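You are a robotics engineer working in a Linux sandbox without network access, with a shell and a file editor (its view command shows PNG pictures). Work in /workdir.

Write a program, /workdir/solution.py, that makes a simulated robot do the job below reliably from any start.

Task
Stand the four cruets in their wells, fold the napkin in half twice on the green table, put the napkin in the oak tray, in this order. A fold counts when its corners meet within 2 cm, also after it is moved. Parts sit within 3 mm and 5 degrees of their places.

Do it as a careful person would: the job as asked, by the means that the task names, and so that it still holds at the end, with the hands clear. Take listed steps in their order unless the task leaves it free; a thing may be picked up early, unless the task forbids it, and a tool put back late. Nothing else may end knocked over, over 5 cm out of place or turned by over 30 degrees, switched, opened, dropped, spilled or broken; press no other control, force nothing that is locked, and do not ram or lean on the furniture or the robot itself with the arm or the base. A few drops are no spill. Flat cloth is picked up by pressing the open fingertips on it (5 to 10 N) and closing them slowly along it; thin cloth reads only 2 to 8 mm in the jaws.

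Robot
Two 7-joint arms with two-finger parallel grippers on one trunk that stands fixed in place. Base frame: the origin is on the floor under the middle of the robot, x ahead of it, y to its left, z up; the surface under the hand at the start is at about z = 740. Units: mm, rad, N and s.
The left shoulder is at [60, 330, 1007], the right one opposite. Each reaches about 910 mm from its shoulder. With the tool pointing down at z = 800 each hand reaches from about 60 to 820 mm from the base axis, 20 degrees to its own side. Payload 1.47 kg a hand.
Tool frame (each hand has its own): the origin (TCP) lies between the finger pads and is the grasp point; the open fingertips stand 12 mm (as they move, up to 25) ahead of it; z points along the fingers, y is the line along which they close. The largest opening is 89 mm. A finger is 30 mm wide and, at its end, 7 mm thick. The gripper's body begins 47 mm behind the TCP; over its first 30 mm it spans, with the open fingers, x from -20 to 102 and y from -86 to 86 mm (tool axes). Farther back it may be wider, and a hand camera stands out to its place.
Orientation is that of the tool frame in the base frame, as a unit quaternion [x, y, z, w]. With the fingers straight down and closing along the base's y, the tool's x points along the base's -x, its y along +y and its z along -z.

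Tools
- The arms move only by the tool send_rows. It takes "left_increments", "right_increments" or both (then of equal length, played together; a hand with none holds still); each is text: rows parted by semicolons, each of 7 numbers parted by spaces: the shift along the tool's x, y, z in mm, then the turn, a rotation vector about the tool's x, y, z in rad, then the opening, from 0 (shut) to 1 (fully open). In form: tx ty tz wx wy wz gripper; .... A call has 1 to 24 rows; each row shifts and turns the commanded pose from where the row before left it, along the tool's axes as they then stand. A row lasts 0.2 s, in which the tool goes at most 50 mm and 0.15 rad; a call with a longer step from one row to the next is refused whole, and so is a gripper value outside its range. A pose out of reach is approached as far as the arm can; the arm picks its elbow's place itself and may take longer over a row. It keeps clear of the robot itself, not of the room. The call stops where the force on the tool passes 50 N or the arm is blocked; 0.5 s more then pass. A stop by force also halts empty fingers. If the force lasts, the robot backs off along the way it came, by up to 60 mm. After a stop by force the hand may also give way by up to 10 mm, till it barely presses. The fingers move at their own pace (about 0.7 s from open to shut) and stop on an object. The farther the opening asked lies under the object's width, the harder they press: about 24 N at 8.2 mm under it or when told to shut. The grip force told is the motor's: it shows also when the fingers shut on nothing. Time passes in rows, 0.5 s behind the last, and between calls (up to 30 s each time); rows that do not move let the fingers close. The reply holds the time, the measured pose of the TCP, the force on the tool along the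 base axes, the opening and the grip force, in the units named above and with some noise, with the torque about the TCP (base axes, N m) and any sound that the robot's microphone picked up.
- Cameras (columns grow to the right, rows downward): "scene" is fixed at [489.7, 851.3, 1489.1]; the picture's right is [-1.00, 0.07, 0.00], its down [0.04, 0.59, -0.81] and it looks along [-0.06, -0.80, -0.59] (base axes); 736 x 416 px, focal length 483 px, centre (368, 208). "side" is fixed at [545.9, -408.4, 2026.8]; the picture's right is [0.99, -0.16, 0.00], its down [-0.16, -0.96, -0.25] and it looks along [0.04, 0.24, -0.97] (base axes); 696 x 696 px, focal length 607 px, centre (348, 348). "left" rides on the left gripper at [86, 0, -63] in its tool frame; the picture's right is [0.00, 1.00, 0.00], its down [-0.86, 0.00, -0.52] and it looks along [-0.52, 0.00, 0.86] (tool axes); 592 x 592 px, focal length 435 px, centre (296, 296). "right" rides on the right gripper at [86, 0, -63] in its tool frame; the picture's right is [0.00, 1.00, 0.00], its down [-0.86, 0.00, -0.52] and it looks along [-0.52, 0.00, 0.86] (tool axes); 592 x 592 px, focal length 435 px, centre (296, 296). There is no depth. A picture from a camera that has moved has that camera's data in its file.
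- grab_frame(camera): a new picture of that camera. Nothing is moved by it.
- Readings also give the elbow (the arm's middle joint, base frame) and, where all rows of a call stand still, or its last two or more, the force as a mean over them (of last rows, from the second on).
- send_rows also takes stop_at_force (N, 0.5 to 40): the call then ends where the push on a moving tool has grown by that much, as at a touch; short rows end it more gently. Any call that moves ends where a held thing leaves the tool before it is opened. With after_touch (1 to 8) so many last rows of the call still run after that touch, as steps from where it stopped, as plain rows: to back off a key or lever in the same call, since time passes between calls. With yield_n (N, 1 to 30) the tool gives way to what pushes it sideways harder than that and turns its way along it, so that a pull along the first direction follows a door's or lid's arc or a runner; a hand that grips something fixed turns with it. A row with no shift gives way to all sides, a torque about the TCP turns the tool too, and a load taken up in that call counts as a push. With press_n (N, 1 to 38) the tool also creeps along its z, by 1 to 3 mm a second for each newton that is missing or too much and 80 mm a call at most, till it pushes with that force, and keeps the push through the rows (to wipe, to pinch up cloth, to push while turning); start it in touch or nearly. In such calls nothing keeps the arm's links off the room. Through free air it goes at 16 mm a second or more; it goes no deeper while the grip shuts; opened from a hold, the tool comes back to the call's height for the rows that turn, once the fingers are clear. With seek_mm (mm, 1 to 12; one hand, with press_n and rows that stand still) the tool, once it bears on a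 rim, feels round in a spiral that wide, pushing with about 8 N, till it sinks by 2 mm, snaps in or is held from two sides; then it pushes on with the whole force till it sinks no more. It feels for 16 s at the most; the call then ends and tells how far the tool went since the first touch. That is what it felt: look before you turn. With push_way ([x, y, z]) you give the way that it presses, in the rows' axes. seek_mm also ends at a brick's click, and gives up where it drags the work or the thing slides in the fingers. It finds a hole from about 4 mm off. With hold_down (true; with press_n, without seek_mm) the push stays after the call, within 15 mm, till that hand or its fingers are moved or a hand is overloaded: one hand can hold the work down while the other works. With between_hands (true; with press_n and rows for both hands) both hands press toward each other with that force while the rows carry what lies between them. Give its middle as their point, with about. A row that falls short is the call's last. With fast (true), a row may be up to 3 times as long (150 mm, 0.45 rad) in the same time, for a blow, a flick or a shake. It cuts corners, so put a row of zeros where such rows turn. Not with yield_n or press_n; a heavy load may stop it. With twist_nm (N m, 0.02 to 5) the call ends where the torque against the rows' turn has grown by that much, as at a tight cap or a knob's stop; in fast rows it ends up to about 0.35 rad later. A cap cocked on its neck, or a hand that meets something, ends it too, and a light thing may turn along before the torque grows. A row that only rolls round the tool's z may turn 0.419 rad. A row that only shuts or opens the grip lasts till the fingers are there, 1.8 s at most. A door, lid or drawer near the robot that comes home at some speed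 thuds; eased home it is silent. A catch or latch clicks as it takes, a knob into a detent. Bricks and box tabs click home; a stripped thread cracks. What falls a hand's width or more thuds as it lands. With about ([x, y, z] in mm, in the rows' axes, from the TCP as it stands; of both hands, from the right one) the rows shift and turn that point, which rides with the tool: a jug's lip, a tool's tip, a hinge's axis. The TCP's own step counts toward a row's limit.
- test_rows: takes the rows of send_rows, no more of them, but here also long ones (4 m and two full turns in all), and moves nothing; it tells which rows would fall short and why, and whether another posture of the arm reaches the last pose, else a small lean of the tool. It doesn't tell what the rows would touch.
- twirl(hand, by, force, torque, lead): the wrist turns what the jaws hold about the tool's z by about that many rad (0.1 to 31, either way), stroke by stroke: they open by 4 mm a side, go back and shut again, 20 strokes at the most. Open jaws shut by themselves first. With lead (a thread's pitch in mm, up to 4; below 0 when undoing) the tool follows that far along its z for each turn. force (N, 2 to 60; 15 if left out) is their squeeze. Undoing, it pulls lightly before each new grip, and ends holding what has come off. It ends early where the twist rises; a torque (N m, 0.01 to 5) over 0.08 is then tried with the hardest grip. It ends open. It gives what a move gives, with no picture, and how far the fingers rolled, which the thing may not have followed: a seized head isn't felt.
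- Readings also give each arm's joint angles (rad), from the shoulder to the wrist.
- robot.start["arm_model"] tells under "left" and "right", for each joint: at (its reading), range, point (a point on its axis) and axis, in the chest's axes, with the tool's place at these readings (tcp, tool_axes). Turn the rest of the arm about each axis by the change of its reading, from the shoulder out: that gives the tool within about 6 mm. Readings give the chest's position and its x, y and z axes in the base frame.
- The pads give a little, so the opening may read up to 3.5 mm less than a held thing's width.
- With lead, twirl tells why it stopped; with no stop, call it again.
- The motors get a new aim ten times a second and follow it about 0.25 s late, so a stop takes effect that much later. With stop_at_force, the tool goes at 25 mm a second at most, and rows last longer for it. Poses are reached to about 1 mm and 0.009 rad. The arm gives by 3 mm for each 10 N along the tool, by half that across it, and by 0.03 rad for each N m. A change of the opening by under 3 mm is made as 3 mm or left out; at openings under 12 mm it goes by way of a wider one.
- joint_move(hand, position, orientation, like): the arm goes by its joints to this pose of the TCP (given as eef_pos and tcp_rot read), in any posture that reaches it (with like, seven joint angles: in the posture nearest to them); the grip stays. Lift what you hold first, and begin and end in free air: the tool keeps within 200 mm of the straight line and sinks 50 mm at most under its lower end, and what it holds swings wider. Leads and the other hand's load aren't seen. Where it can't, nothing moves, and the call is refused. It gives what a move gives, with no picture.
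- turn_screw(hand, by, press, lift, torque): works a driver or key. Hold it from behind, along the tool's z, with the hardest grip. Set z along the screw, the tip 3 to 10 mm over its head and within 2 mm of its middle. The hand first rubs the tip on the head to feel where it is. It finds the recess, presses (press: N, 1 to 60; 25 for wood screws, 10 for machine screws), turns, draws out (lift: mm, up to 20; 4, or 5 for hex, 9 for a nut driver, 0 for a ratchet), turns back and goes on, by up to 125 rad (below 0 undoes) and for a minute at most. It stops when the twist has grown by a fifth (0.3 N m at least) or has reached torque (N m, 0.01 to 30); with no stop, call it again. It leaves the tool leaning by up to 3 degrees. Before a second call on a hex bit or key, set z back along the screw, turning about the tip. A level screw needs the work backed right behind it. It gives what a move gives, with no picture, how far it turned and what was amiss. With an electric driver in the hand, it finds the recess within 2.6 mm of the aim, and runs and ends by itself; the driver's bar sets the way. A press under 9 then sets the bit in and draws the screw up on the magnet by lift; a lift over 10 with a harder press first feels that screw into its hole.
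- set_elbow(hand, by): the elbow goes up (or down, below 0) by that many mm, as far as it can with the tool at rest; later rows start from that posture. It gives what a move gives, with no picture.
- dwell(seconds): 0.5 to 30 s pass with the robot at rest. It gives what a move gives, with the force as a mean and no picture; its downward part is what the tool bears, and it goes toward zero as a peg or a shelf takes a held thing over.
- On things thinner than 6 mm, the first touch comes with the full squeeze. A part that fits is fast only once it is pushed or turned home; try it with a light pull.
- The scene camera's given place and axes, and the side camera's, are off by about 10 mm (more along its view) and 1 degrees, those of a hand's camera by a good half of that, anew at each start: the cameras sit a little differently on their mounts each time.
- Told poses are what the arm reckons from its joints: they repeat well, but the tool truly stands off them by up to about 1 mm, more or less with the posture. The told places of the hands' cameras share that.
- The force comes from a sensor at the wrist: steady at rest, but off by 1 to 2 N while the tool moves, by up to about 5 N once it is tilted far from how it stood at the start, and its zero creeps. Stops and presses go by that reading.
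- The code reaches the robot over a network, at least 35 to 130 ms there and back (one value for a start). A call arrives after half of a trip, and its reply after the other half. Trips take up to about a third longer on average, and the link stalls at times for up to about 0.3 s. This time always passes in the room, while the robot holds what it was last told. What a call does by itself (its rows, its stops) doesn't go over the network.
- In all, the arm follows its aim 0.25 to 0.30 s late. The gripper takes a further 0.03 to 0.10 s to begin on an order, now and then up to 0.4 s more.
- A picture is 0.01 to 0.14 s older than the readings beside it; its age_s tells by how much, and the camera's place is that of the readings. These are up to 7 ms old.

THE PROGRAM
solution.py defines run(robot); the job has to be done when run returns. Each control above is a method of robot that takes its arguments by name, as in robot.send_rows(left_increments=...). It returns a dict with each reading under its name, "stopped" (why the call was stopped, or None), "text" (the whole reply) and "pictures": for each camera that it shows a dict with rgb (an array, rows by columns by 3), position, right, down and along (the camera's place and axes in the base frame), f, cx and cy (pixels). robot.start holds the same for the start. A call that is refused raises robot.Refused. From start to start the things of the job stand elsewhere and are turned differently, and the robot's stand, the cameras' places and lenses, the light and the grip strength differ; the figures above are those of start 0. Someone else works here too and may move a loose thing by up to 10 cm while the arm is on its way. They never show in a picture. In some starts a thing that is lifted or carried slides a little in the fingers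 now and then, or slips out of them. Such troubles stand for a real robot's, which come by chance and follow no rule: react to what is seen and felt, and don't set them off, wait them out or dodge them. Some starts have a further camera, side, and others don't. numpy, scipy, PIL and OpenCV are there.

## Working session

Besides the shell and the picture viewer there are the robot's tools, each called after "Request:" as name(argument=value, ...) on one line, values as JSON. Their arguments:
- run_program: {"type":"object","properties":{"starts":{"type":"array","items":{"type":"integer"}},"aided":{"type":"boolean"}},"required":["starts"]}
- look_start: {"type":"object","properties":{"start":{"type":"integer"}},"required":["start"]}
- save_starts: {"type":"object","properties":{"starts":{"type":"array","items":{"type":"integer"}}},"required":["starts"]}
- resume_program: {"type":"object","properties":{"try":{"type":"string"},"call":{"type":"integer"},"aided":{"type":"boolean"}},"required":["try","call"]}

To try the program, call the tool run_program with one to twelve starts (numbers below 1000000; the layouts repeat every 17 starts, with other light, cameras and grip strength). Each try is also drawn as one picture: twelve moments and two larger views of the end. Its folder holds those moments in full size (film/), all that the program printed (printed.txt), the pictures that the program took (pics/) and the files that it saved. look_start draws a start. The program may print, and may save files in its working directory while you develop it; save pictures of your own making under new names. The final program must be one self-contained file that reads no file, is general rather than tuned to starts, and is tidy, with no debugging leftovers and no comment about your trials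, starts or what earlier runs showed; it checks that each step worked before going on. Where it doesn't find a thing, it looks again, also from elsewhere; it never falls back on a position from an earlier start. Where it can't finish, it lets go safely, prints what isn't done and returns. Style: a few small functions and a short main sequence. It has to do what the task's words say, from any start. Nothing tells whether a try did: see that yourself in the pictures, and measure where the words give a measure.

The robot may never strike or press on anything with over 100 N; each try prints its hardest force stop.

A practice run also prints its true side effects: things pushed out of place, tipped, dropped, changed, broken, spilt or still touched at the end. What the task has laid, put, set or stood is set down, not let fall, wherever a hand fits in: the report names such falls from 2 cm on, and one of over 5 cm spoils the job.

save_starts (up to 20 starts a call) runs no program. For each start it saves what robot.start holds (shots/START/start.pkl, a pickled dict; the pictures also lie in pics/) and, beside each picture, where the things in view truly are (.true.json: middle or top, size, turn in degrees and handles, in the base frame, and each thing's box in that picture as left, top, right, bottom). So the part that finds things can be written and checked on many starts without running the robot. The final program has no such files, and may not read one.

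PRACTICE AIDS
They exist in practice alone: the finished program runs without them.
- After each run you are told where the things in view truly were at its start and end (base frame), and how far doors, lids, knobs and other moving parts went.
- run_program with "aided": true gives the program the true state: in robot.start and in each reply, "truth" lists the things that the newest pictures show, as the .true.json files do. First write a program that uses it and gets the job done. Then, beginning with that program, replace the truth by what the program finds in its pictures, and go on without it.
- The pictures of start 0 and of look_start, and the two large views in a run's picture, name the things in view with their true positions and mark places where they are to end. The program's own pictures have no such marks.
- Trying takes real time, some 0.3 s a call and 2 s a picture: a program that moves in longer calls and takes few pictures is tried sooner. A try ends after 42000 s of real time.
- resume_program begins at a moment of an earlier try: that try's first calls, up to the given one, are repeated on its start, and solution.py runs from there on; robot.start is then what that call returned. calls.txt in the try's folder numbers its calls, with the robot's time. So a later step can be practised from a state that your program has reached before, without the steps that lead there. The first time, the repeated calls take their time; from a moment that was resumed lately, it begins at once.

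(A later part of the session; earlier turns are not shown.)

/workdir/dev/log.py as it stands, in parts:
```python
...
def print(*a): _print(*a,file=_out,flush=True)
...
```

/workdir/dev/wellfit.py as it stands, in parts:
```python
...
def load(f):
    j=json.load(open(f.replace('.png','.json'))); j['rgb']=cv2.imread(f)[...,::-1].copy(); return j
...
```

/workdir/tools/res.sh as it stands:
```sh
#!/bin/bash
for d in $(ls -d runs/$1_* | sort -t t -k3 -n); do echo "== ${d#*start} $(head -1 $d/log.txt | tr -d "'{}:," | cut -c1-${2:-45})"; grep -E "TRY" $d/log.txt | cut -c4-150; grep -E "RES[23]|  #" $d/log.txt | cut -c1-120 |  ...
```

```bash
cd /workdir; python3 - <<'E'
import json
M=json.load(open('runs/014_start2027/meta.json'))
for m in M:
    if 112<m['call']<146:
        t=[t for t in m['truth'] if t['name']=='pepper shaker' and 'centre' in t]
        print(m['call'],m['hand'],m['tag'],m['pos'],m['gap'],t and {k:t[0][k] for k in ('centre','tilt')})
E
sed -n '/^11[3-9] \|^12[0-9] \|^13[0-9] /p' runs/014_start2027/all.txt | cut -c1-200; ls runs/014_start2027/pics | head -80; cat dev/t_ov3.py
```

```text
122 right stand_cruets/approach:pep [440.8, 101.1, 862.7] 59.5 {'centre': [442.0, 102.0, 774.0], 'tilt': 0}
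125 right stand_cruets/take:pep [441.5, 101.3, 790.2] 59.5 {'centre': [442.0, 102.0, 774.0], 'tilt': 0}
128 right stand_cruets/take:pep [440.1, 112.6, 789.4] 34.1 {'centre': [441.0, 102.0, 774.0], 'tilt': 0}
130 right stand_cruets/insert:pep/carry:pep/secure:pep [439.9, 111.6, 814.3] 34.1 {'centre': [440.0, 101.0, 799.0], 'tilt': 0}
133 right stand_cruets/insert:pep/carry:pep/secure:pep [679.7, -68.3, 828.5] 34.1 {'centre': [680.0, -79.0, 813.0], 'tilt': 1}
139 right stand_cruets/insert:pep/seat:pep [680.1, -286.5, 914.6] 34.1 {'centre': [680.0, -298.0, 899.0], 'tilt': 0}
113 150.3 ['set_down'] send_rows l [441.4, 101.3, 821.6] F [-0.1, -0.2, -0.5] gap 33.5 28.1 el [146, 289, 1289] q [0.3, 0.1, 0.2, 2.3, -0.1, 0.7, -0.5]
114 152.9 ['set_down'] send_rows l [441.6, 101.4, 791.7] F [0.4, 0.1, -0.2] gap 33.5 27.6 el [167, 283, 1281] q [0.3, 0.2, 0.2, 2.3, -0.1, 0.6, -0.5]
115 154.2 ['set_down'] send_rows l [441.7, 101.4, 791.7] F [-0.1, 0.1, -0.2] gap 57.6 0.0 el [167, 283, 1281] q [0.3, 0.2, 0.2, 2.3, -0.1, 0.6, -0.5]
116 156.5 ['set_down'] send_rows l [441.9, 100.1, 914.0] F [-0.1, 0.1, -0.3] gap 57.6 0.0 el [99, 304, 1300] q [0.3, -0.0, 0.3, 2.2, 0.0, 0.9, -0.5]
117 158.2 ['approach:pep'] joint_move l [410.5, 330.2, 966.7] F [0.1, 0.3, 0.0] gap 57.6 0.0 el [-8, 333, 1297] q [0.0, -0.4, -0.0, 2.4, -0.0, 1.1, -1.3]
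118 160.2 ['approach:pep'] joint_move l [380.3, 560.2, 1019.3] F [0.0, 0.1, 0.2] gap 57.6 0.0 el [33, 315, 1303] q [-0.6, -0.3, -0.0, 2.2, -0.0, 1.2, -2.2]
119 162.4 ['approach:pep'] joint_move r [561.2, -65.5, 922.4] F [0.3, -0.1, 0.0] gap 43.6 0.2 el [153, -164, 1236] q [1.3, 0.6, -1.0, 1.7, 0.5, 1.2, -1.3]
120 163.8 ['approach:pep'] joint_move r [442.0, 101.0, 930.2] F [0.4, -0.1, -0.2] gap 43.6 0.0 el [127, -176, 1251] q [1.3, 0.4, -0.6, 1.6, 0.3, 1.1, -0.9]
121 165.6 ['approach:pep'] send_rows r [440.8, 101.1, 862.7] F [0.3, -0.1, 0.1] gap 59.5 0.1 el [134, -158, 1239] q [1.3, 0.5, -0.5, 1.7, 0.3, 1.0, -0.9]
123 166.7 ['take:pep'] send_rows r [441.1, 101.4, 854.5] F [0.1, 0.0, 0.0] gap 59.5 0.1 el [136, -157, 1237] q [1.3, 0.5, -0.5, 1.7, 0.3, 1.0, -0.9]
124 169.9 ['take:pep'] send_rows r [441.5, 101.3, 790.2] F [0.1, 0.1, 0.0] gap 59.5 0.0 el [144, -135, 1214] q [1.3, 0.6, -0.5, 1.8, 0.4, 0.8, -1.0]
126 170.9 ['take:pep'] send_rows r [440.0, 112.6, 789.4] F [0.1, 0.0, -0.1] gap 59.5 0.1 el [146, -130, 1210] q [1.3, 0.7, -0.5, 1.7, 0.4, 0.8, -0.9]
127 172.5 ['take:pep'] send_rows r [440.1, 112.6, 789.4] F [0.3, -0.1, -0.1] gap 34.1 28.0 el [146, -130, 1210] q [1.3, 0.7, -0.5, 1.7, 0.4, 0.8, -0.9]
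129 173.5 ['carry:pep'] send_rows r [439.9, 111.6, 814.3] F [0.2, -0.1, -0.6] gap 34.1 28.4 el [143, -139, 1220] q [1.3, 0.6, -0.5, 1.7, 0.4, 0.9, -0.9]
131 174.5 ['carry:pep'] send_rows r [439.7, 112.5, 829.9] F [0.2, 0.1, -0.7] gap 34.1 27.4 el [141, -144, 1225] q [1.3, 0.6, -0.5, 1.7, 0.3, 0.9, -0.9]
132 178.2 ['carry:pep'] send_rows r [679.7, -68.3, 828.5] F [0.1, 0.0, -0.6] gap 34.1 27.6 el [276, -182, 1149] q [0.7, 0.9, -0.5, 1.2, 0.4, 1.1, -1.4]
134 179.6 ['seat:pep'] send_rows r [680.0, -68.1, 913.5] F [0.3, -0.1, -1.3] gap 34.1 27.6 el [273, -194, 1165] q [0.7, 0.8, -0.5, 1.0, 0.4, 1.3, -1.3]
135 181.7 ['seat:pep'] joint_move r [680.5, -69.0, 914.5] F [0.3, 0.1, -0.7] gap 34.1 27.9 el [266, -166, 1146] q [0.8, 1.0, -0.9, 1.0, 0.7, 1.4, -1.4]
136 183.0 ['seat:pep'] joint_move r [680.8, -69.2, 914.4] F [0.2, 0.0, -0.8] gap 34.1 27.7 el [265, -141, 1113] q [0.9, 1.2, -1.3, 1.0, 1.1, 1.6, -1.6]
137 183.8 ['seat:pep'] send_rows r [680.8, -69.4, 915.4] F [0.1, -0.2, -0.9] gap 34.1 28.1 el [265, -142, 1114] q [0.9, 1.1, -1.3, 1.0, 1.1, 1.6, -1.6]
138 185.9 ['seat:pep'] send_rows r [680.1, -286.5, 914.6] F [0.2, 0.4, -0.8] gap 34.1 28.2 el [271, -169, 1141] q [0.8, 1.1, -1.4, 1.4, 1.0, 1.5, -2.0]
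000_left.json
000_left.png
000_right.json
000_right.png
000_scene.json
000_scene.png
000_side.json
000_side.png
012_right.json
012_right.png
018_right.json
018_right.png
020_right.json
020_right.png
023_right.json
023_right.png
025_right.json
025_right.png
027_right.json
027_right.png
030_right.json
030_right.png
039_left.json
039_left.png
044_left.json
044_left.png
048_left.json
048_left.png
052_left.json
052_left.png
055_left.json
055_left.png
057_left.json
057_left.png
061_left.json
061_left.png
074_right.json
074_right.png
077_right.json
077_right.png
081_right.json
081_right.png
083_right.json
083_right.png
087_right.json
087_right.png
094_right.json
094_right.png
101_right.json
101_right.png
105_left.json
105_left.png
108_left.json
108_left.png
116_left.json
116_left.png
119_left.json
119_left.png
122_left.json
122_left.png
126_left.json
126_left.png
129_left.json
129_left.png
131_left.json
131_left.png
135_left.json
135_left.png
147_right.json
147_right.png
150_right.json
150_right.png
154_right.json
154_right.png
156_right.json
156_right.png
159_right.json
159_right.png
166_right.json
166_right.png
exec(open('/workdir/dev/base.py').read())
ims=[]
for run,call,ci in eval(sys.argv[1]):
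    m=[m for m in pics(run,'') if m['call']==call][0]; v=V(m,np.array(m['mount'])); im=cv2.imread(m['file']); c=CRUETS[ci]
    f=np.array(tru(m,c.name)['centre'])-UP*c.height/2
    feet=grid(f,9,1.).reshape(-1,3); s=likeness(v,c,feet); o=outlined(v,c,feet); print(run,call,'like %.2f outl %.2f'%(s.max(),o.max()),(feet[o.argmax()]-f).round(1))
    for p in v.pixels(silhouette(v,c,f,14)[0]): cv2.circle(im,tuple(int(x+.5) for x in p),1,(0,0,255),-1)
    ims.append(im)
cv2.imwrite('v/a.png',np.hstack(ims))
```

```bash
cd /workdir; python3 dev/t_ov3.py "[('014_start2027',122,1),('014_start2027',125,1),('014_start2027',128,1)]"; grep -h "take " runs/014_*/log.txt | awk '{$1="";$2="";print}' | cut -c1-90
```

```text
014_start2027 122 like 0.84 outl 0.84 [-1. -1.  0.]
014_start2027 125 like 0.51 outl 0.82 [-1.  0.  0.]
014_start2027 128 like 0.00 outl 0.62 [-1.  0.  0.]
  take sal left [ 0.4 -0.9 50.2] 27.5 [1.3 0.6]
  take sal right [-0.5 0.6 50.5] 27.9 [0.8 1. ]
  take pep right [-0.2 0.4 49.9] 33.7 [-0. 0.4]
  take vin left [ 0.5 -0.4 49.8] 40.5 [1.7 0.2]
  take vin right [-0.4 0.3 49.8] 40.8 [-0. 0.2]
  take oil left [-0.2 -0.6 49.9] 47.6 [1.4 0.3]
  take oil right [-0.1 0.3 49.4] 47.6 [0.1 0.8]
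  take sal right [ 0. -0.5 49.9] 27.6 [-0.3 0.1]
  take pep left [-0.5 0.1 50.5] 33.6 [-0.2 -0.8]
  take pep right [-0.3 0.1 49.7] 33.3 [ 0.5 -0.4]
  take vin left [ 0.1 1.2 50.4] 40.8 [ 1.9 -1.9]
  take vin right [ 0.1 -0.5 50.5] 40.8 [ 0.4 -0.2]
  take oil left [ 0.8 0.7 50.1] 47.7 [ 1.7 -1.1]
  take oil right [-0. 0.4 50.5] 47.1 [0.7 0.2]
  take sal left [-1. -1.2 50.2] 28.0 [1.5 2.3]
  take sal right [ 0.4 0.1 50. ] 27.6 [ 0. -1.1]
  take pep left [-0.3 -0.7 50.4] 33.2 [-0.3 1.4]
  take pep right [-0.8 0.5 50.5] 34.0 [-0.1 -1. ]
  take vin left [ 0. -0.5 50.3] 40.4 [0.2 0.5]
  take vin right [-0.7 0.2 50.3] 40.8 [ 0. -0.8]
  take oil left [ 0.1 -1. 50.2] 48.0 [-0. 1.2]
  take oil right [-1. 0.2 51.1] 47.6 [ 0.2 -0.5]
  take sal right [ 0.9 -0.8 50.8] 28.0 [-0.3 -0.3]
  take pep left [-0.3 0.6 50.1] 34.0 [1.2 0.1]
  take pep right [-0.1 -0.6 50.1] 33.6 [-0.5 -0.8]
  take vin left [-0.9 0.1 49.9] 40.4 [ 0.9 -0.2]
  take vin right [-0.4 -0.7 49.7] 40.4 [ 0. -0.7]
  take oil left [-0.7 0.6 50.1] 47.2 [ 0.5 -0.3]
  take oil right [ 0.4 0. 50.1] 47.2 [0.4 0.1]
  take sal left [-0.2 0. 50. ] 27.9 [-0.9 -1.3]
  take sal right [-0.8 -0.6 50.1] 27.6 [-1.1 -0.7]
  take pep left None 60.1 None
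  take pep left [ 0.1 0.5 50.8] 33.5 [-0.1 -0.4]
  take pep right [-0.5 0.1 49.4] 34.1 [-0.8 10.1]
  take sal left [-1.1 -0.7 49.8] 27.5 [-0.5 0.7]
  take sal right [ 0.1 0.4 50.9] 28.0 [-0.3 -0.7]
  take pep left [ 0. -0.7 49.9] 33.6 [0.1 0.3]
  take pep left [-0.8 -0.3 50.5] 33.3 [-1.4 0.3]
  take pep right [-0.1 0.6 50.2] 33.6 [ 0.3 -0.3]
  take vin right [-0.3 0.2 50.5] 40.0 [ 0.5 -0. ]
  take vin right [ 0.1 0.3 49.7] 40.0 [-0.2 0.3]
  take oil right [ 0.8 0.2 49.2] 47.2 [-0.3 -0.1]
  take sal left [-0.5 0.9 49.8] 28.1 [-1.8 -1. ]
  take sal right [-1.3 -0.4 50.5] 28.1 [ 0.2 -0.7]
  take pep left [ 0. 1.5 49.9] 33.9 [-1.3 -1.8]
  take pep right [ 0.3 -0.6 49.6] 33.6 [-0.3 0.9]
  take vin left [ 0. 0.1 50.8] 40.3 [-0.1 -0.4]
  take vin right [ 0.1 0.1 50. ] 40.9 [0.2 0.2]
  take oil left [ 1.6 0.4 49.9] 47.6 [ 0.3 -0.6]
  take oil right [ 0.9 -0.3 49.9] 47.3 [0.3 0.3]
  take sal left [-0.6 0.3 50.3] 28.1 [-0.6 1.2]
  take sal right [-0.4 0.3 49.8] 27.5 [1.1 0.6]
  take pep right [-1. 0.3 50.1] 34.0 [ 0.5 -0.2]
  take vin left [ 0.3 -0.7 50.9] 40.8 [-0.7 1.7]
  take vin right [-0.4 0.5 49.4] 40.8 [ 1.2 -0.5]
  take oil right [ 0.1 0.2 49.7] 47.2 [0.6 0.3]
```

View /workdir/v/a.png

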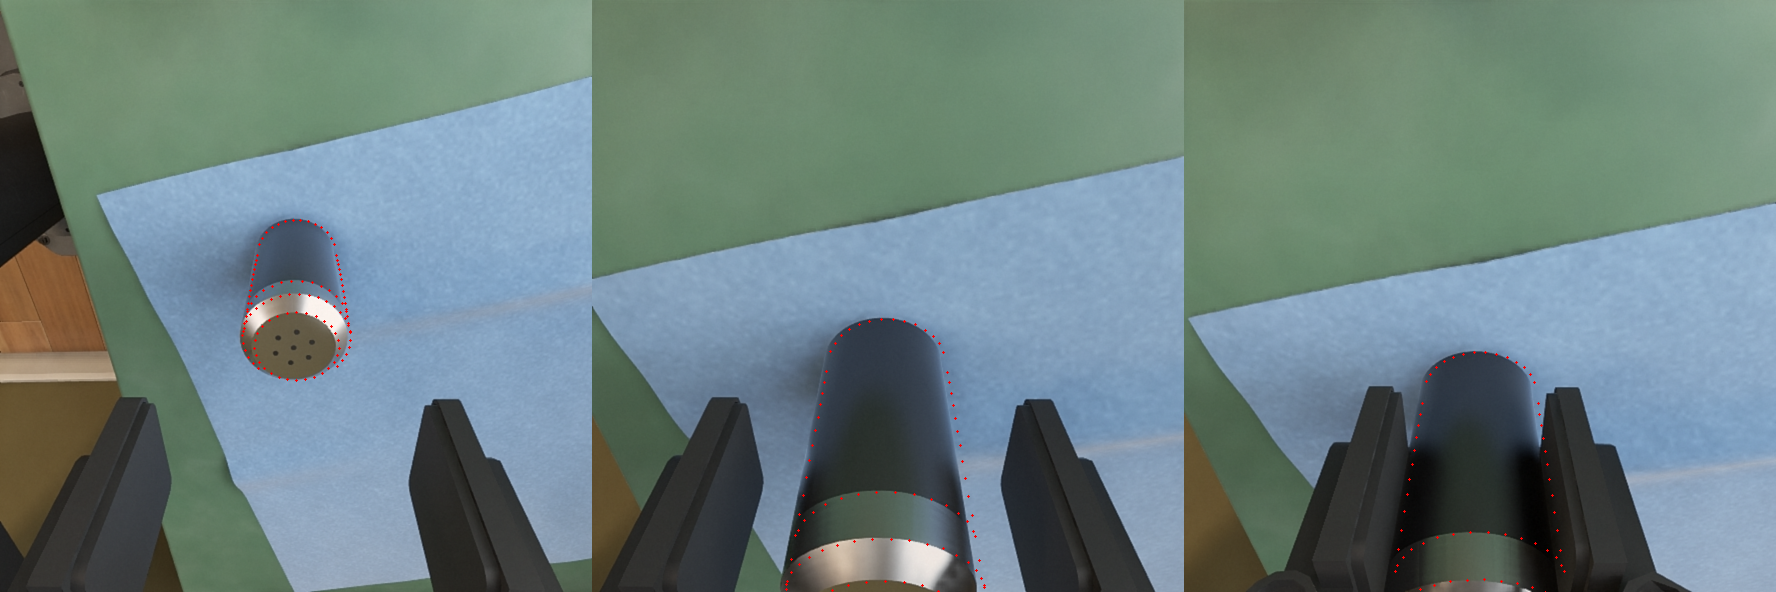

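```bash
cd /workdir; for s in 2024 2026 2028 2029; do echo == $s; grep -E "pinch|spot_cloth|  #|END" runs/014_start$s/log.txt | cut -c1-220; done
```

```text
== 2024
216 t288 spot_cloth [[649, -287], [621, 37], [285, 17], [310, -314]] [325. 337. 332. 340.] 0.88 TRUE pairs 339 336 all 476 top 752 [[650, -287], [619, 48], [284, 17], [312, -313]]
225 t311 pinch ('left', 2.1, 27.7) ('right', 2.1, 28.2)
237 t331 spot_cloth [[586, -158], [587, 174], [420, 177], [418, -162]] [332. 167. 339. 168.] 0.89 TRUE pairs 1 2 all 339 top 743 [[422, -161], [421, 177], [419, 178], [421, -160]]
248 t350 pinch ('left', 2.7, 27.8) ('right', 3.9, 27.7)
262 t376 spot_cloth [[587, -50], [586, 119], [418, 120], [420, -51]] [169. 167. 171. 167.] 0.97 TRUE pairs 7 1 all 9 top 756 [[420, 118], [418, 120], [417, 120], [418, 111]]
273 t393 pinch ('right', 3.6, 28.0)
283 t410 spot_cloth [[503, -568], [511, -395], [339, -390], [338, -565]] [173. 172. 175. 165.] 0.93 TRUE pairs 3 2 all 5 top 762 [[342, -391], [341, -391], [340, -390], [341, -394]]
END real 2266 t 410.1 TRUE pairs 3 2 all 5 top 762 [[342, -391], [341, -391], [340, -390], [341, -394]]
== 2026
210 t282 spot_cloth [[692, -163], [634, 160], [302, 108], [355, -218]] [328. 336. 331. 341.] 0.91 TRUE pairs 339 336 all 475 top 749 [[690, -162], [628, 169], [298, 106], [356, -219]]
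220 t306 pinch ('left', 2.0, 28.3) ('right', 2.0, 24.4)
232 t330 spot_cloth [[586, -160], [590, 177], [422, 179], [416, -160]] [337. 168. 339. 169.] 0.93 TRUE pairs 3 2 all 339 top 743 [[420, -161], [420, 177], [418, 178], [418, -159]]
243 t354 pinch ('left', 2.8, 27.8) ('right', 2.4, 20.1)
257 t380 spot_cloth [[585, -48], [589, 121], [420, 125], [424, -47]] [169. 170. 172. 161.] 0.96 TRUE pairs 6 3 all 17 top 757 [[412, 113], [418, 120], [417, 123], [411, 107]]
267 t396 pinch ('right', 6.4, 21.8)
277 t412 spot_cloth [[552, -475], [566, -303], [395, -291], [386, -468]] [173. 172. 177. 166.] 0.93 TRUE pairs 4 2 all 9 top 762 [[392, -295], [397, -292], [395, -293], [392, -299]]
END real 2435 t 412.5 TRUE pairs 4 2 all 9 top 762 [[392, -295], [397, -292], [395, -293], [392, -299]]
== 2028
  # 99 131.2 ['carry:pep'] ['stopped in row 5 (left hand): the held thing left the tool; the commanded pose is now the measured one']
237 t304 spot_cloth [[636, -159], [587, 163], [254, 123], [299, -206]] [326. 336. 332. 341.] 0.89 TRUE pairs 339 336 all 475 top 751 [[636, -160], [586, 173], [254, 122], [300, -205]]
247 t327 pinch ('left', 1.9, 23.0) ('right', 1.9, 20.0)
259 t346 spot_cloth [[586, -158], [586, 177], [420, 178], [417, -161]] [335. 167. 339. 170.] 0.96 TRUE pairs 2 2 all 339 top 743 [[420, -161], [420, 178], [418, 178], [419, -159]]
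271 t374 pinch ('left', 2.9, 23.0) ('right', 2.9, 16.1)
285 t399 spot_cloth [[578, -49], [584, 120], [415, 124], [416, -47]] [169. 169. 171. 162.] 0.93 TRUE pairs 9 2 all 16 top 757 [[415, 116], [416, 121], [415, 123], [413, 107]]
297 t417 pinch ('right', 6.1, 18.5)
307 t434 spot_cloth [[453, -476], [467, -303], [296, -291], [288, -466]] [174. 171. 175. 165.] 0.94 TRUE pairs 5 3 all 7 top 764 [[298, -293], [299, -291], [297, -293], [298, -298]]
END real 2445 t 434.4 TRUE pairs 5 3 all 7 top 764 [[298, -293], [299, -291], [297, -293], [298, -298]]
== 2029
233 t306 spot_cloth [[590, -96], [563, 229], [226, 207], [253, -124]] [326. 338. 332. 339.] 0.91 TRUE pairs 339 336 all 475 top 750 [[592, -96], [558, 238], [224, 204], [254, -125]]
241 t326 pinch ('left', 2.0, 28.2) ('right', 2.0, 28.2)
253 t346 spot_cloth [[583, -159], [588, 175], [422, 178], [415, -159]] [334. 167. 337. 168.] 0.97 TRUE pairs 2 3 all 338 top 743 [[420, -160], [422, 178], [419, 177], [418, -159]]
264 t366 pinch ('left', 2.9, 28.0) ('right', 4.1, 28.2)
278 t391 spot_cloth [[585, -48], [585, 121], [416, 122], [419, -48]] [169. 169. 170. 167.] 0.97 TRUE pairs 7 2 all 8 top 755 [[418, 118], [417, 119], [415, 120], [415, 112]]
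290 t410 pinch ('right', 3.5, 27.6)
300 t426 spot_cloth [[454, -418], [463, -245], [292, -239], [291, -413]] [174. 171. 174. 164.] 0.94 TRUE pairs 4 2 all 5 top 763 [[295, -241], [294, -241], [292, -241], [293, -245]]
END real 2337 t 425.7 TRUE pairs 4 2 all 5 top 763 [[295, -241], [294, -241], [292, -241], [293, -245]]
```

```bash
cd /workdir; grep -E "fold_again|pinch|squeeze|lay" runs/014_start2025/all.txt | sed -n '12,50p' | sed -E 's/ el \[[^]]*\] q \[[^]]*\]//g' | cut -c1-220; echo; grep -E "fold_again|pinch|squeeze|lay" runs/014_start2024/all.txt | sed -n '12,40p' | sed -E 's/ el \[[^]]*\] q \[[^]]*\]//g' | cut -c1-220
```

```text
255 380.1 ['fold_again'] joint_move l [488.9, 404.1, 976.7] F [0.3, 0.2, 0.3] gap 88.8 0.1
256 382.4 ['fold_again'] joint_move l [544.1, 326.8, 954.7] F [-0.2, 0.2, 0.0] gap 88.8 0.1
257 384.3 ['fold_again'] joint_move l [598.4, 248.4, 932.2] F [-0.1, 0.3, 0.4] gap 88.8 0.0
258 386.4 ['fold_again'] joint_move r [405.1, 50.0, 997.1] F [-0.1, 0.0, 0.1] gap 88.8 0.1
259 387.7 ['fold_again'] joint_move r [433.7, 50.1, 872.0] F [-0.1, 0.0, -0.1] gap 88.8 0.0
260 389.9 ['fold_again'] send_rows l [567.5, 48.3, 871.8] F [0.0, 0.3, 0.4] gap 88.8 0.1
261 391.2 ['pinch'] send_rows l [568.3, 48.7, 804.6] F [-0.2, 0.1, 0.5] gap 49.6 0.0 r [434.6, 49.4, 804.1] F [0.0, -0.1, 0.0] gap 49.6 0.0
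262 392.5 ['pinch'] send_rows l [568.3, 48.8, 767.5] F [0.0, 0.4, 0.4] gap 49.6 0.0 r [433.7, 50.3, 767.9] F [-0.1, 0.1, 0.0] gap 49.6 0.1
263 393.8 ['pinch'] send_rows l [569.9, 47.2, 763.7] F [-2.3, 2.1, 17.4] gap 51.2 3.3 r [436.0, 53.0, 764.3] F [-1.8, -2.0, 17.2] gap 51.2 4.6
264 400.8 ['pinch'] send_rows l [570.9, 46.9, 765.8] F [-1.3, 2.4, 18.6] gap 3.2 10.3 r [439.0, 53.9, 766.4] F [0.8, -1.2, 19.1] gap 2.4 10.2
265 403.6 ['squeeze'] send_rows l [571.0, 46.6, 766.1] F [0.0, 0.3, 2.6] gap 2.8 28.0 r [439.0, 54.3, 766.7] F [0.0, 0.0, 2.3] gap 2.0 25.8
266 404.5 ['fold_again'] send_rows r [435.6, 51.6, 765.9] F [0.9, 1.3, 6.3] gap 40.4 0.6
267 405.6 ['pinch'] send_rows r [437.4, 53.1, 801.2] F [-0.2, -0.4, -0.3] gap 40.0 0.0
268 406.8 ['pinch'] send_rows r [439.5, 54.3, 770.0] F [-0.2, 0.2, 0.0] gap 40.0 0.0
269 408.1 ['pinch'] send_rows r [441.6, 57.2, 765.6] F [-2.4, -3.1, 18.9] gap 41.2 3.1
270 415.2 ['pinch'] send_rows r [443.3, 57.3, 766.8] F [-0.4, -3.5, 21.3] gap 4.8 5.2
271 426.9 ['squeeze'] send_rows r [443.2, 57.0, 767.2] F [0.0, -0.2, 0.7] gap 2.4 9.9
272 428.5 ['squeeze'] send_rows r [443.1, 56.9, 767.3] F [-0.1, 0.0, 0.5] gap 2.0 28.1
273 429.4 ['fold_again'] send_rows r [440.9, 55.5, 766.0] F [0.8, 0.9, 4.7] gap 40.4 0.2
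274 430.6 ['pinch'] send_rows r [441.9, 56.2, 802.6] F [-0.1, -0.2, 0.1] gap 40.0 0.1
275 431.7 ['pinch'] send_rows r [443.0, 57.3, 768.1] F [0.1, 0.0, -0.3] gap 40.0 0.0
276 433.0 ['pinch'] send_rows r [444.5, 59.3, 765.7] F [-2.3, -2.4, 17.5] gap 41.2 2.8
277 440.1 ['pinch'] send_rows r [446.6, 59.9, 766.8] F [-0.1, -1.6, 18.3] gap 4.8 6.6
278 447.1 ['squeeze'] send_rows r [447.1, 60.4, 767.0] F [0.2, -0.3, 1.5] gap 2.4 6.1
279 448.6 ['squeeze'] send_rows r [447.0, 60.4, 766.9] F [0.1, -0.3, 2.3] gap 2.0 28.3
280 449.5 ['fold_again'] send_rows r [444.2, 58.7, 766.2] F [1.2, 0.2, 5.4] gap 40.0 0.0

239 333.8 ['fold_again'] joint_move l [489.3, 383.7, 975.8] F [0.3, 0.3, -0.1] gap 88.8 0.1
240 335.8 ['fold_again'] joint_move l [544.5, 296.5, 954.4] F [0.3, 0.3, -0.3] gap 88.8 0.1
241 337.8 ['fold_again'] joint_move l [599.6, 207.3, 932.2] F [0.3, 0.2, -0.1] gap 88.8 0.0
242 339.0 ['fold_again'] joint_move r [405.4, 9.6, 995.8] F [-0.4, 0.1, -0.4] gap 88.8 0.0
243 340.1 ['fold_again'] joint_move r [435.4, 8.7, 871.5] F [-0.7, 0.5, -0.4] gap 88.8 0.0
244 342.9 ['fold_again'] send_rows l [569.8, 8.5, 872.3] F [0.2, 0.3, -0.4] gap 88.8 0.0
245 345.0 ['pinch'] send_rows l [569.7, 7.4, 804.5] F [0.5, 0.3, 0.0] gap 50.1 0.0 r [434.1, 8.4, 804.3] F [-0.5, 0.3, -0.2] gap 49.5 0.1
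246 346.0 ['pinch'] send_rows l [567.6, 8.0, 767.3] F [0.0, 0.3, -0.3] gap 50.1 0.2 r [435.5, 7.6, 768.5] F [-0.6, 0.2, 0.0] gap 49.5 0.1
247 347.2 ['pinch'] send_rows l [569.8, 5.4, 764.1] F [-1.7, 2.3, 16.5] gap 51.3 3.5 r [438.7, 11.0, 763.6] F [-2.6, -1.8, 16.6] gap 51.6 4.4
248 350.4 ['pinch'] send_rows l [571.6, 4.9, 766.2] F [-0.3, 2.7, 20.1] gap 2.7 27.8 r [439.8, 13.1, 766.5] F [0.7, 0.8, 16.9] gap 3.9 27.7
249 352.2 ['lay'] send_rows l [569.8, 6.6, 928.8] F [0.8, 0.2, -0.4] gap 2.7 28.1 r [437.4, 8.7, 930.0] F [-0.5, 0.1, -1.1] gap 3.9 28.0
250 354.2 ['lay'] send_rows l [569.5, 202.3, 940.8] F [-1.1, 0.2, -0.1] gap 2.7 27.8 r [433.8, 203.3, 941.1] F [0.5, 0.1, -0.4] gap 3.9 28.2
251 357.4 ['lay'] send_rows l [569.6, -38.2, 774.4] F [-1.9, -0.1, -0.2] gap 2.7 27.8 r [433.4, -38.2, 774.2] F [1.4, -0.4, -0.2] gap 3.9 27.4
252 358.8 ['lay'] send_rows l [570.0, -38.1, 777.9] F [0.3, 0.2, -0.6] gap 24.0 0.0 r [433.4, -37.5, 776.5] F [-0.7, -0.2, -0.4] gap 24.0 0.0
253 360.3 ['lay'] send_rows l [569.9, -73.2, 837.3] F [-0.1, -0.3, -0.3] gap 24.0 0.0 r [433.4, -73.4, 836.8] F [-0.6, -0.4, -0.6] gap 24.0 0.0
254 361.5 ['lay'] send_rows l [570.2, -73.3, 915.6] F [0.6, 0.3, -0.4] gap 88.8 0.0 r [432.0, -73.3, 915.2] F [-0.6, -0.3, -0.9] gap 88.8 0.1
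255 365.1 ['fold_again'] send_rows l [569.7, 275.9, 946.3] F [0.5, 0.0, 0.0] gap 88.8 0.2
270 387.5 ['pinch'] send_rows r [503.2, -45.8, 806.0] F [-0.5, 0.3, -0.1] gap 49.5 0.1
271 388.5 ['pinch'] send_rows r [503.1, -44.7, 769.7] F [-0.6, 0.0, -0.1] gap 49.5 0.0
272 389.7 ['pinch'] send_rows r [505.9, -42.2, 763.3] F [-3.4, 1.1, 12.3] gap 51.3 3.5
273 393.1 ['pinch'] send_rows r [507.7, -20.3, 766.7] F [0.0, -2.6, 11.4] gap 3.6 28.0
```

```bash
cd /workdir; ls runs | sed 's/_start.*//' | sort | uniq -c | tr '\n' ' '; wc -l dev/e*.py dev/lib.py; cat dev/e8.py
```

```text
      1 002       1 003       1 004       3 005       4 006      12 007      12 008      12 009      12 010      12 011      12 012      12 013       8 014    23 dev/e1.py
   23 dev/e2.py
   38 dev/e3.py
   55 dev/e4.py
   61 dev/e5.py
   66 dev/e6.py
   67 dev/e7.py
   76 dev/e8.py
  112 dev/lib.py
  521 total
def laypath2(end,head,yaw,lean,hang=156,endz=10,n=12):
    d=unit(head); out=[]
    for t in np.linspace(0,1,n+1):
        z=np.interp(t,[0,0.4,0.92,1],[hang+6,hang-16,endz+5,endz]); x=np.interp(t,[0,0.4,0.92,1],[-235,-135,-14,0])
        R=down(yaw,lean*max(0,t-0.3)/0.7,head+180)
        out.append((end+d*x+UP*z-R.apply([0,0,25]),R,0))
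    return out
def lay(b,ends,head,Y,lean):
    paths={h:laypath2(ends[h],head,Y[h],lean) for h in ends}
    b.go({h:(paths[h][0][0]+UP*14,paths[h][0][1],None) for h in ends},step=30); b.say('start',*ends)
    b.play(paths); b.say('laid',*ends)
    b.go({h:(b.pose(h)[0]+UP*3,None,24) for h in ends})
    if lean<15: b.go({h:(b.pose(h)[0]+unit(head)*30+UP*3,None,None) for h in ends},step=10)
    b.go({h:(b.pose(h)[0]+UP*60+unit(head)*35,None,None) for h in ends},step=30)
def run(robot):
    k=startno()//17-80
    V=dict(w2=134,steps=[1,3,9][k%3],force=[14,19][k//3%2],op2=[50,55][k//6%2],back=5,lean2=15,d3=30,out3=20,lean1=25)
    print(V)
    b=Bot(robot); FR,FL,NL,NR=b.nap('start'); u,v,a=axes(FR,FL,NL,NR); tray=[np.array(t['top'])+[36,0,0] for t in b.truth if t['name']=='oak tray' and 'top' in t][0]
    posture(b,'right',[480,-150,950],-90,0); posture(b,'left',[480,200,950],90,0.0)
    Y={'left':90,'right':-90}
    P={'left':flat((FL+NL)/2-v*24),'right':flat((FR+NR)/2+v*24)}
    pinch2(b,{h:(P[h],down(a+Y[h]),0*UP) for h in P},46); b.nap('pinched')
    w=np.linalg.norm(P['left']-P['right'])+4
    b.go({h:(b.pose(h)[0]+UP*176,None,None) for h in P},step=30)
    end=np.array([570,10,TABLE])
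    lay(b,{h:end+unit(Y[h])*w/2 for h in P},0,Y,V['lean1'])
    b.go({'left':([480,330,950],down(90),None),'right':([400,10,980],down(0),None)})
    b.snap('right'); c=b.nap('fold1'); print('RES1',spread(c))
    if max(np.linalg.norm(c[0]-c[3]),np.linalg.norm(c[1]-c[2]))>30: return
    Rr,Ll=(c[0]+c[3])/2,(c[1]+c[2])/2; v=flat(Ll-Rr,0); v/=np.linalg.norm(v); u=np.cross(v,UP); a=np.degrees(np.arctan2(u[1],u[0]))
    p=flat((Rr+Ll)/2+u*83)+UP*2
    P={'left':p+u*V['w2']/2,'right':p-u*V['w2']/2}; Y={'left':180,'right':0}
    b.jm('left',P['left']+[30,200,190],down(a+180),[-0.6,1.0,1.5,1.7,-1.05,1.5,0.9])
    b.jm('right',P['right']+UP*130,down(a),[0.1,0.2,0.7,2.05,-0.15,0.93,-2.25])
    b.go({'left':(P['left']+UP*130,None,None)})
    op=V['op2']; F=V['force']
    for i in range(6):
        b.go({h:(P[h]+UP*(tip(op)+14),down(a+Y[h]),op) for h in P},step=30); b.go({h:(P[h]+UP*(tip(op)+1),down(a+Y[h]),op) for h in P})
        if i: b.snap('right'); c=b.nap('flat')
        b.play({h:[(*b.pose(h),op/GAP)]*3 for h in P},press_n=F); t0=b.r['time_s']
        b.play({h:[(*b.pose(h),g/GAP) for g in np.linspace(op,0,V['steps']+1)[1:]] for h in P},press_n=F); t1=b.r['time_s']; g1=[b.r[h+'_finger_gap'] for h in P]
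        firm(b,P,5); b.snap('right'); c2=b.nap('pinched2'); d=(c2-c)
        print('TRY dt %.0f'%(t1-t0),'gap',g1,[b.r[h+'_finger_gap'] for h in P],'dy',(d@v).round().astype(int)*[1,-1,-1,1],'dx',(d@u).round().astype(int),'top',b.thing('napkin')['top_z'],'before %.0f %.0f'%(np.linalg.norm(c[0]-c[1]),np.linalg.norm(c[2]-c[3])))
        if i>=2 and min(b.r[h+'_finger_gap'] for h in P)>2.5 or i==3: break
        b.play({h:[(*b.pose(h),g/GAP) for g in (op/3,op*2/3,op)] for h in P},press_n=min(F,12))
    b.go({h:(b.pose(h)[0]+UP*176,None,None) for h in P},step=30); b.say('up',*P); b.snap('right'); b.nap('up2')
    end=np.array([p[0],-30,TABLE])
    lay(b,{h:end+unit(Y[h]+180)*(V['w2']+2)/2 for h in P},-90,Y,V['lean2'])
    b.go({'left':([560,330,950],down(180),None),'right':([400,-60,950],down(0),None)})
    b.jm('right',[p[0]+10,50,930],down(-180),[1.5,0.73,-1.12,1.54,0.67,1.3,0.3])
    pic=b.snap('right')[0]; c=b.nap('fold2'); print('RES2',spread(c))
    if max(np.linalg.norm(p-q) for p in c for q in c)>40: return
    pts=blue_points(pic,746); mid=c[:,0].mean()+83
    crease=np.percentile(pts[abs(pts[:,0]-mid)<20,1],0.3)+(c[:,1].max()-np.percentile(pts[pts[:,0]<mid-50,1],99.7))
    print('crease',crease,'len',c[:,1].mean()-crease)
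    op=V['d3']+V['out3']; h='right'
    pinch2(b,{h:(np.array([mid,crease+V['d3']-op/2,TABLE+4]),down(-180),unit(90)*op/2)},op,force=12); firm(b,[h],V['back']); b.snap('right'); b.nap('pinched3')
    p0=b.pose(h)[0]; gx=tray[0]-36; rim=tray[1]+120
    for q in ([p0[0],p0[1]-10,790],[gx,min(p0[1]-30,rim+70),830],[gx,rim-60,830],[gx,tray[1]-62,790]): b.go({h:(q,None,None)},step=20); b.say('drag',h)
    b.snap('right'); b.nap('laid3')
    b.go({h:(b.pose(h)[0]+unit(-90)*10,None,30)},step=5)
    b.go({h:(b.pose(h)[0]+unit(-90)*15+UP*40,None,None)},step=10)
    b.go({h:([gx+20,tray[1],930],None,GAP)},step=30)
    b.say('drag',h); b.snap('right'); c=b.nap('tray'); print('RES3',spread(c),c.mean(0)-[gx,tray[1],0])
def blue_points(pic,z):
    im=pic['rgb'].astype(float); m=(im[...,2]>im[...,1]*1.08)&(im[...,2]>im[...,0]*1.25)&(im[...,2]>60)
    n,lab,st,_=cv2.connectedComponentsWithStats(m.astype(np.uint8)); m=lab==1+np.argmax(st[1:,4])
    vv,uu=np.nonzero(m); d=np.outer((uu-pic['cx'])/pic['f'],pic['right'])+np.outer((vv-pic['cy'])/pic['f'],pic['down'])+pic['along']
    return pic['position']+d*((z-pic['position'][2])/d[:,2])[:,None]

def firm(b,hands,back):
    for i in range(4):
        weak=[h for h in hands if b.r[h+'_grasp_force']<15]
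        if not weak: return
        b.play({h:[(*b.pose(h),g/GAP) for g in (b.r[h+'_finger_gap']+back,0,0)] for h in weak}); b.say('firm',*weak)
```

```bash
cd /workdir; cat dev/e7.py | head -90; for r in 007 008 009 010; do echo "#### $r"; tools/res.sh $r 110 2>/dev/null | cut -c1-200 | head -50; done
```

```text
def laypath2(end,head,yaw,lean,hang=156,endz=10,n=12):
    d=unit(head); out=[]
    for t in np.linspace(0,1,n+1):
        z=np.interp(t,[0,0.4,0.92,1],[hang+6,hang-16,endz+5,endz]); x=np.interp(t,[0,0.4,0.92,1],[-235,-135,-14,0])
        R=down(yaw,lean*max(0,t-0.3)/0.7,head+180)
        out.append((end+d*x+UP*z-R.apply([0,0,25]),R,0))
    return out
def lay(b,ends,head,Y,lean):
    paths={h:laypath2(ends[h],head,Y[h],lean) for h in ends}
    b.go({h:(paths[h][0][0]+UP*14,paths[h][0][1],None) for h in ends},step=30); b.say('start',*ends)
    b.play(paths); b.say('laid',*ends)
    b.go({h:(b.pose(h)[0]+UP*3,None,24) for h in ends})
    if lean<15: b.go({h:(b.pose(h)[0]+unit(head)*30+UP*3,None,None) for h in ends},step=10)
    b.go({h:(b.pose(h)[0]+UP*60+unit(head)*35,None,None) for h in ends},step=30)
def run(robot):
    k=startno()//17-60
    V=dict(w2=136,force=[10,14][k//3%2],op2=[52,58,64][k%3],back=[4,9][k//6%2],lean2=[0,15][k%2],d3=[30,24][k//2%2],out3=20,lean1=25)
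    print(V)
    b=Bot(robot); FR,FL,NL,NR=b.nap('start'); u,v,a=axes(FR,FL,NL,NR); tray=[np.array(t['top'])+[36,0,0] for t in b.truth if t['name']=='oak tray' and 'top' in t][0]
    posture(b,'right',[480,-150,950],-90,0); posture(b,'left',[480,200,950],90,0.0)
    Y={'left':90,'right':-90}
    P={'left':flat((FL+NL)/2-v*24),'right':flat((FR+NR)/2+v*24)}
    pinch2(b,{h:(P[h],down(a+Y[h]),0*UP) for h in P},46); b.nap('pinched')
    w=np.linalg.norm(P['left']-P['right'])+4
    b.go({h:(b.pose(h)[0]+UP*176,None,None) for h in P},step=30)
    end=np.array([570,10,TABLE])
    lay(b,{h:end+unit(Y[h])*w/2 for h in P},0,Y,V['lean1'])
    b.go({'left':([480,330,950],down(90),None),'right':([400,10,980],down(0),None)})
    b.snap('right'); c=b.nap('fold1'); print('RES1',spread(c))
    if max(np.linalg.norm(c[0]-c[3]),np.linalg.norm(c[1]-c[2]))>30: return
    Rr,Ll=(c[0]+c[3])/2,(c[1]+c[2])/2; v=flat(Ll-Rr,0); v/=np.linalg.norm(v); u=np.cross(v,UP); a=np.degrees(np.arctan2(u[1],u[0]))
    p=flat((Rr+Ll)/2+u*83)+UP*2
    P={'left':p+u*V['w2']/2,'right':p-u*V['w2']/2}; Y={'left':180,'right':0}
    b.jm('right',P['right']+UP*130,down(a),[0.1,0.2,0.7,2.05,-0.15,0.93,-2.25])
    b.jm('left',P['left']+[30,150,160],down(a+180),[-0.4,1.1,1.55,1.6,-1.15,1.5,1.2]); b.say('posture',*P)
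    b.go({'left':(P['left']+UP*130,None,None)})
    pinch2(b,{h:(P[h],down(a+Y[h]),0*UP) for h in P},V['op2'],force=V['force']); firm(b,P,V['back']); b.snap('right'); b.nap('pinched2')
    b.go({h:(b.pose(h)[0]+UP*176,None,None) for h in P},step=30); b.say('up',*P); b.snap('right'); b.nap('up2')
    end=np.array([p[0],-30,TABLE])
    lay(b,{h:end+unit(Y[h]+180)*(V['w2']+2)/2 for h in P},-90,Y,V['lean2'])
    b.go({'left':([560,330,950],down(180),None),'right':([400,-60,950],down(0),None)})
    b.jm('right',[p[0]+10,50,930],down(-180),[1.5,0.73,-1.12,1.54,0.67,1.3,0.3])
    pic=b.snap('right')[0]; c=b.nap('fold2'); print('RES2',spread(c))
    if max(np.linalg.norm(p-q) for p in c for q in c)>40: return
    pts=blue_points(pic,746); mid=c[:,0].mean()+83
    crease=np.percentile(pts[abs(pts[:,0]-mid)<20,1],0.3)+(c[:,1].max()-np.percentile(pts[pts[:,0]<mid-50,1],99.7))
    print('crease',crease,'len',c[:,1].mean()-crease)
    op=V['d3']+V['out3']; h='right'
    pinch2(b,{h:(np.array([mid,crease+V['d3']-op/2,TABLE+4]),down(-180),unit(90)*op/2)},op,force=V['force']); firm(b,[h],V['back']); b.snap('right'); b.nap('pinched3')
    p0=b.pose(h)[0]; gx=tray[0]-36; rim=tray[1]+120
    for q in ([p0[0],p0[1]-10,790],[gx,min(p0[1]-30,rim+70),830],[gx,rim-60,830],[gx,tray[1]-62,790]): b.go({h:(q,None,None)},step=20); b.say('drag',h)
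    b.snap('right'); b.nap('laid3')
    b.go({h:(b.pose(h)[0]+unit(-90)*10,None,30)},step=5)
    b.go({h:(b.pose(h)[0]+unit(-90)*15+UP*40,None,None)},step=10)
    b.go({h:([gx+20,tray[1],930],None,GAP)},step=30)
    b.say('drag',h); b.snap('right'); c=b.nap('tray'); print('RES3',spread(c),c.mean(0)-[gx,tray[1],0])
def blue_points(pic,z):
    im=pic['rgb'].astype(float); m=(im[...,2]>im[...,1]*1.08)&(im[...,2]>im[...,0]*1.25)&(im[...,2]>60)
    n,lab,st,_=cv2.connectedComponentsWithStats(m.astype(np.uint8)); m=lab==1+np.argmax(st[1:,4])
    vv,uu=np.nonzero(m); d=np.outer((uu-pic['cx'])/pic['f'],pic['right'])+np.outer((vv-pic['cy'])/pic['f'],pic['down'])+pic['along']
    return pic['position']+d*((z-pic['position'][2])/d[:,2])[:,None]

def firm(b,hands,back):
    for i in range(4):
        weak=[h for h in hands if b.r[h+'_grasp_force']<15]
        if not weak: return
        b.play({h:[(*b.pose(h),g/GAP) for g in (b.r[h+'_finger_gap']+back,0,0)] for h in weak}); b.say('closed',*weak)
#### 007
== 0 op 42 inset 12 lean 25 lean0 0 op2 54 x2 85 d3 48 out3 8
RES2 pairs R 21 L 39 all 53;
== 17 op 48 inset 12 lean 25 lean0 0 op2 60 x2 85 d3 36 out3 8
RES2 pairs R 1 L 32 all 37;RES3 pairs R 144 L 171 all 173;
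== 34 op 54 inset 12 lean 25 lean0 0 op2 48 x2 85 d3 60 out3 8
RES2 pairs R 151 L 108 all 151;
== 51 op 60 inset 12 lean 25 lean0 0 op2 42 x2 85 d3 48 out3 20

== 68 op 70 inset 12 lean 25 lean0 0 op2 66 x2 85 d3 36 out3 8
RES2 pairs R 2 L 25 all 53;
== 85 op 80 inset 12 lean 25 lean0 0 op2 80 x2 85 d3 60 out3 8

== 102 op 42 inset 30 lean 25 lean0 0 op2 54 x2 72 d3 48 out3 8

== 119 op 48 inset 30 lean 25 lean0 0 op2 60 x2 72 d3 36 out3 20
RES2 pairs R 11 L 11 all 13;RES3 pairs R 16 L 1 all 18;
== 136 op 54 inset 30 lean 25 lean0 0 op2 48 x2 72 d3 60 out3 8
RES2 pairs R 28 L 33 all 99;
== 153 op 60 inset 30 lean 25 lean0 0 op2 42 x2 72 d3 48 out3 8
RES2 pairs R 26 L 32 all 78;
== 170 op 70 inset 30 lean 25 lean0 0 op2 66 x2 72 d3 36 out3 8
RES2 pairs R 66 L 102 all 178;
== 187 op 80 inset 30 lean 25 lean0 0 op2 80 x2 72 d3 60 out3 20
RES2 pairs R 27 L 8 all 27;RES3 pairs R 62 L 9 all 62;
#### 008
== 348 w2 140 op2 44 lean2 0 d3 36 out3 20 lean1 25
RES2 pairs R 123 L 93 all 125;
== 366 w2 128 op2 50 lean2 0 d3 36 out3 26 lean1 25
RES2 pairs R 90 L 105 all 115;
== 388 w2 140 op2 56 lean2 0 d3 30 out3 20 lean1 25
RES2 pairs R 17 L 6 all 17;RES3 pairs R 5 L 3 all 5 [-79.8  90.5 749.8];
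== 393 w2 128 op2 44 lean2 10 d3 30 out3 26 lean1 25
RES2 pairs R 115 L 94 all 119;
== 416 w2 140 op2 50 lean2 10 d3 42 out3 20 lean1 25
RES2 pairs R 91 L 100 all 120;
== 434 w2 128 op2 56 lean2 10 d3 42 out3 26 lean1 25
RES2 pairs R 95 L 90 all 106;
== 456 w2 140 op2 44 lean2 18 d3 36 out3 20 lean1 0
RES2 pairs R 79 L 97 all 99;
== 461 w2 128 op2 50 lean2 18 d3 36 out3 26 lean1 0
RES2 pairs R 125 L 96 all 133;
== 484 w2 140 op2 56 lean2 18 d3 30 out3 20 lean1 0
RES2 pairs R 72 L 114 all 114;
== 502 w2 128 op2 44 lean2 0 d3 30 out3 26 lean1 0
RES2 pairs R 32 L 10 all 38;RES3 pairs R 25 L 23 all 25 [-78.5  73.5 749.2];
== 524 w2 140 op2 50 lean2 0 d3 42 out3 20 lean1 0
RES2 pairs R 28 L 22 all 28;RES3 pairs R 28 L 61 all 61 [-61.5  96.5 755.5];
== 529 w2 128 op2 56 lean2 0 d3 42 out3 26 lean1 0
RES2 pairs R 115 L 95 all 123;
#### 009
== 688 w2 136 force 10 op2 44 double 0 lean2 0 d3 30 out3 20 lean1 25
RES2 pairs R 110 L 101 all 115;
== 706 w2 136 force 15 op2 44 double 0 lean2 15 d3 30 out3 20 lean1 25
RES2 pairs R 112 L 96 all 116;
== 728 w2 136 force 22 op2 44 double 0 lean2 0 d3 24 out3 20 lean1 25
RES2 pairs R 52 L 94 all 94;
== 733 w2 136 force 10 op2 56 double 0 lean2 15 d3 24 out3 20 lean1 25
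RES2 pairs R 64 L 97 all 97;
== 756 w2 136 force 15 op2 56 double 0 lean2 0 d3 30 out3 20 lean1 25
RES2 pairs R 7 L 7 all 10;RES3 pairs R 3 L 5 all 7 [-86.   85.  749.8];
== 774 w2 136 force 22 op2 56 double 0 lean2 15 d3 30 out3 20 lean1 25
  # 23 89.0 ['stopped in row 4 (left hand): the held thing left the tool; the commanded pose is now the measured one'];RES2 pairs R 11 L 2 all 305;
== 796 w2 136 force 10 op2 44 double 1 lean2 0 d3 24 out3 20 lean1 25
RES2 pairs R 78 L 115 all 124;
== 801 w2 136 force 15 op2 44 double 1 lean2 15 d3 24 out3 20 lean1 25
  # 23 52.9 ['stopped in row 1 (right hand): the force on the tool passed its limit at 72 N (the readings are from after;RES2 pairs R 59 L 115 all 115;
== 824 w2 136 force 22 op2 44 double 1 lean2 0 d3 30 out3 20 lean1 25
  # 23 51.5 ['stopped in row 1 (left hand): the force on the tool passed its limit at 56 N (the readings are from after ;RES2 pairs R 96 L 123 all 124;
== 842 w2 136 force 10 op2 56 double 1 lean2 15 d3 30 out3 20 lean1 25
RES2 pairs R 10 L 3 all 11;RES3 pairs R 6 L 9 all 9 [-61.5  87.2 749.8];
== 864 w2 136 force 15 op2 56 double 1 lean2 0 d3 24 out3 20 lean1 25
RES2 pairs R 8 L 9 all 10;RES3 pairs R 5 L 6 all 6 [-76.8  87.5 749.5];
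== 869 w2 136 force 22 op2 56 double 1 lean2 15 d3 24 out3 20 lean1 25
  # 23 56.2 ['stopped in row 1 (right hand): the force on the tool passed its limit at 73 N (the readings are from after;RES2 pairs R 5 L 2 all 9;  # 48 100.0 ['the right forearm leant on something, u
#### 010
== 1028 w2 136 force 10 op2 52 back 4 lean2 0 d3 30 out3 20 lean1 25
RES2 pairs R 94 L 101 all 104;
== 1046 w2 136 force 10 op2 58 back 4 lean2 15 d3 30 out3 20 lean1 25
RES2 pairs R 10 L 5 all 27;RES3 pairs R 11 L 14 all 21 [-69.5  87.  749.8];
== 1068 w2 136 force 10 op2 64 back 4 lean2 0 d3 24 out3 20 lean1 25
RES2 pairs R 27 L 3 all 50;
== 1073 w2 136 force 14 op2 52 back 4 lean2 15 d3 24 out3 20 lean1 25

== 1096 w2 136 force 14 op2 58 back 4 lean2 0 d3 30 out3 20 lean1 25
RES2 pairs R 5 L 5 all 6;RES3 pairs R 2 L 3 all 5 [-79.2  87.8 749.8];
== 1114 w2 136 force 14 op2 64 back 4 lean2 15 d3 30 out3 20 lean1 25
RES2 pairs R 53 L 2 all 53;
== 1136 w2 136 force 10 op2 52 back 9 lean2 0 d3 24 out3 20 lean1 25
RES2 pairs R 38 L 91 all 91;
== 1141 w2 136 force 10 op2 58 back 9 lean2 15 d3 24 out3 20 lean1 25
RES2 pairs R 85 L 103 all 113;
== 1164 w2 136 force 10 op2 64 back 9 lean2 0 d3 30 out3 20 lean1 25
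RES2 pairs R 60 L 22 all 65;
== 1182 w2 136 force 14 op2 52 back 9 lean2 15 d3 30 out3 20 lean1 25
RES2 pairs R 4 L 3 all 5;RES3 pairs R 3 L 1 all 4 [-80.5  87.2 749.8];
== 1204 w2 136 force 14 op2 58 back 9 lean2 0 d3 24 out3 20 lean1 25
RES2 pairs R 26 L 14 all 28;RES3 pairs R 25 L 51 all 51 [-74.5  85.2 749.2];
== 1209 w2 136 force 14 op2 64 back 9 lean2 15 d3 24 out3 20 lean1 25
RES2 pairs R 47 L 5 all 47;
```

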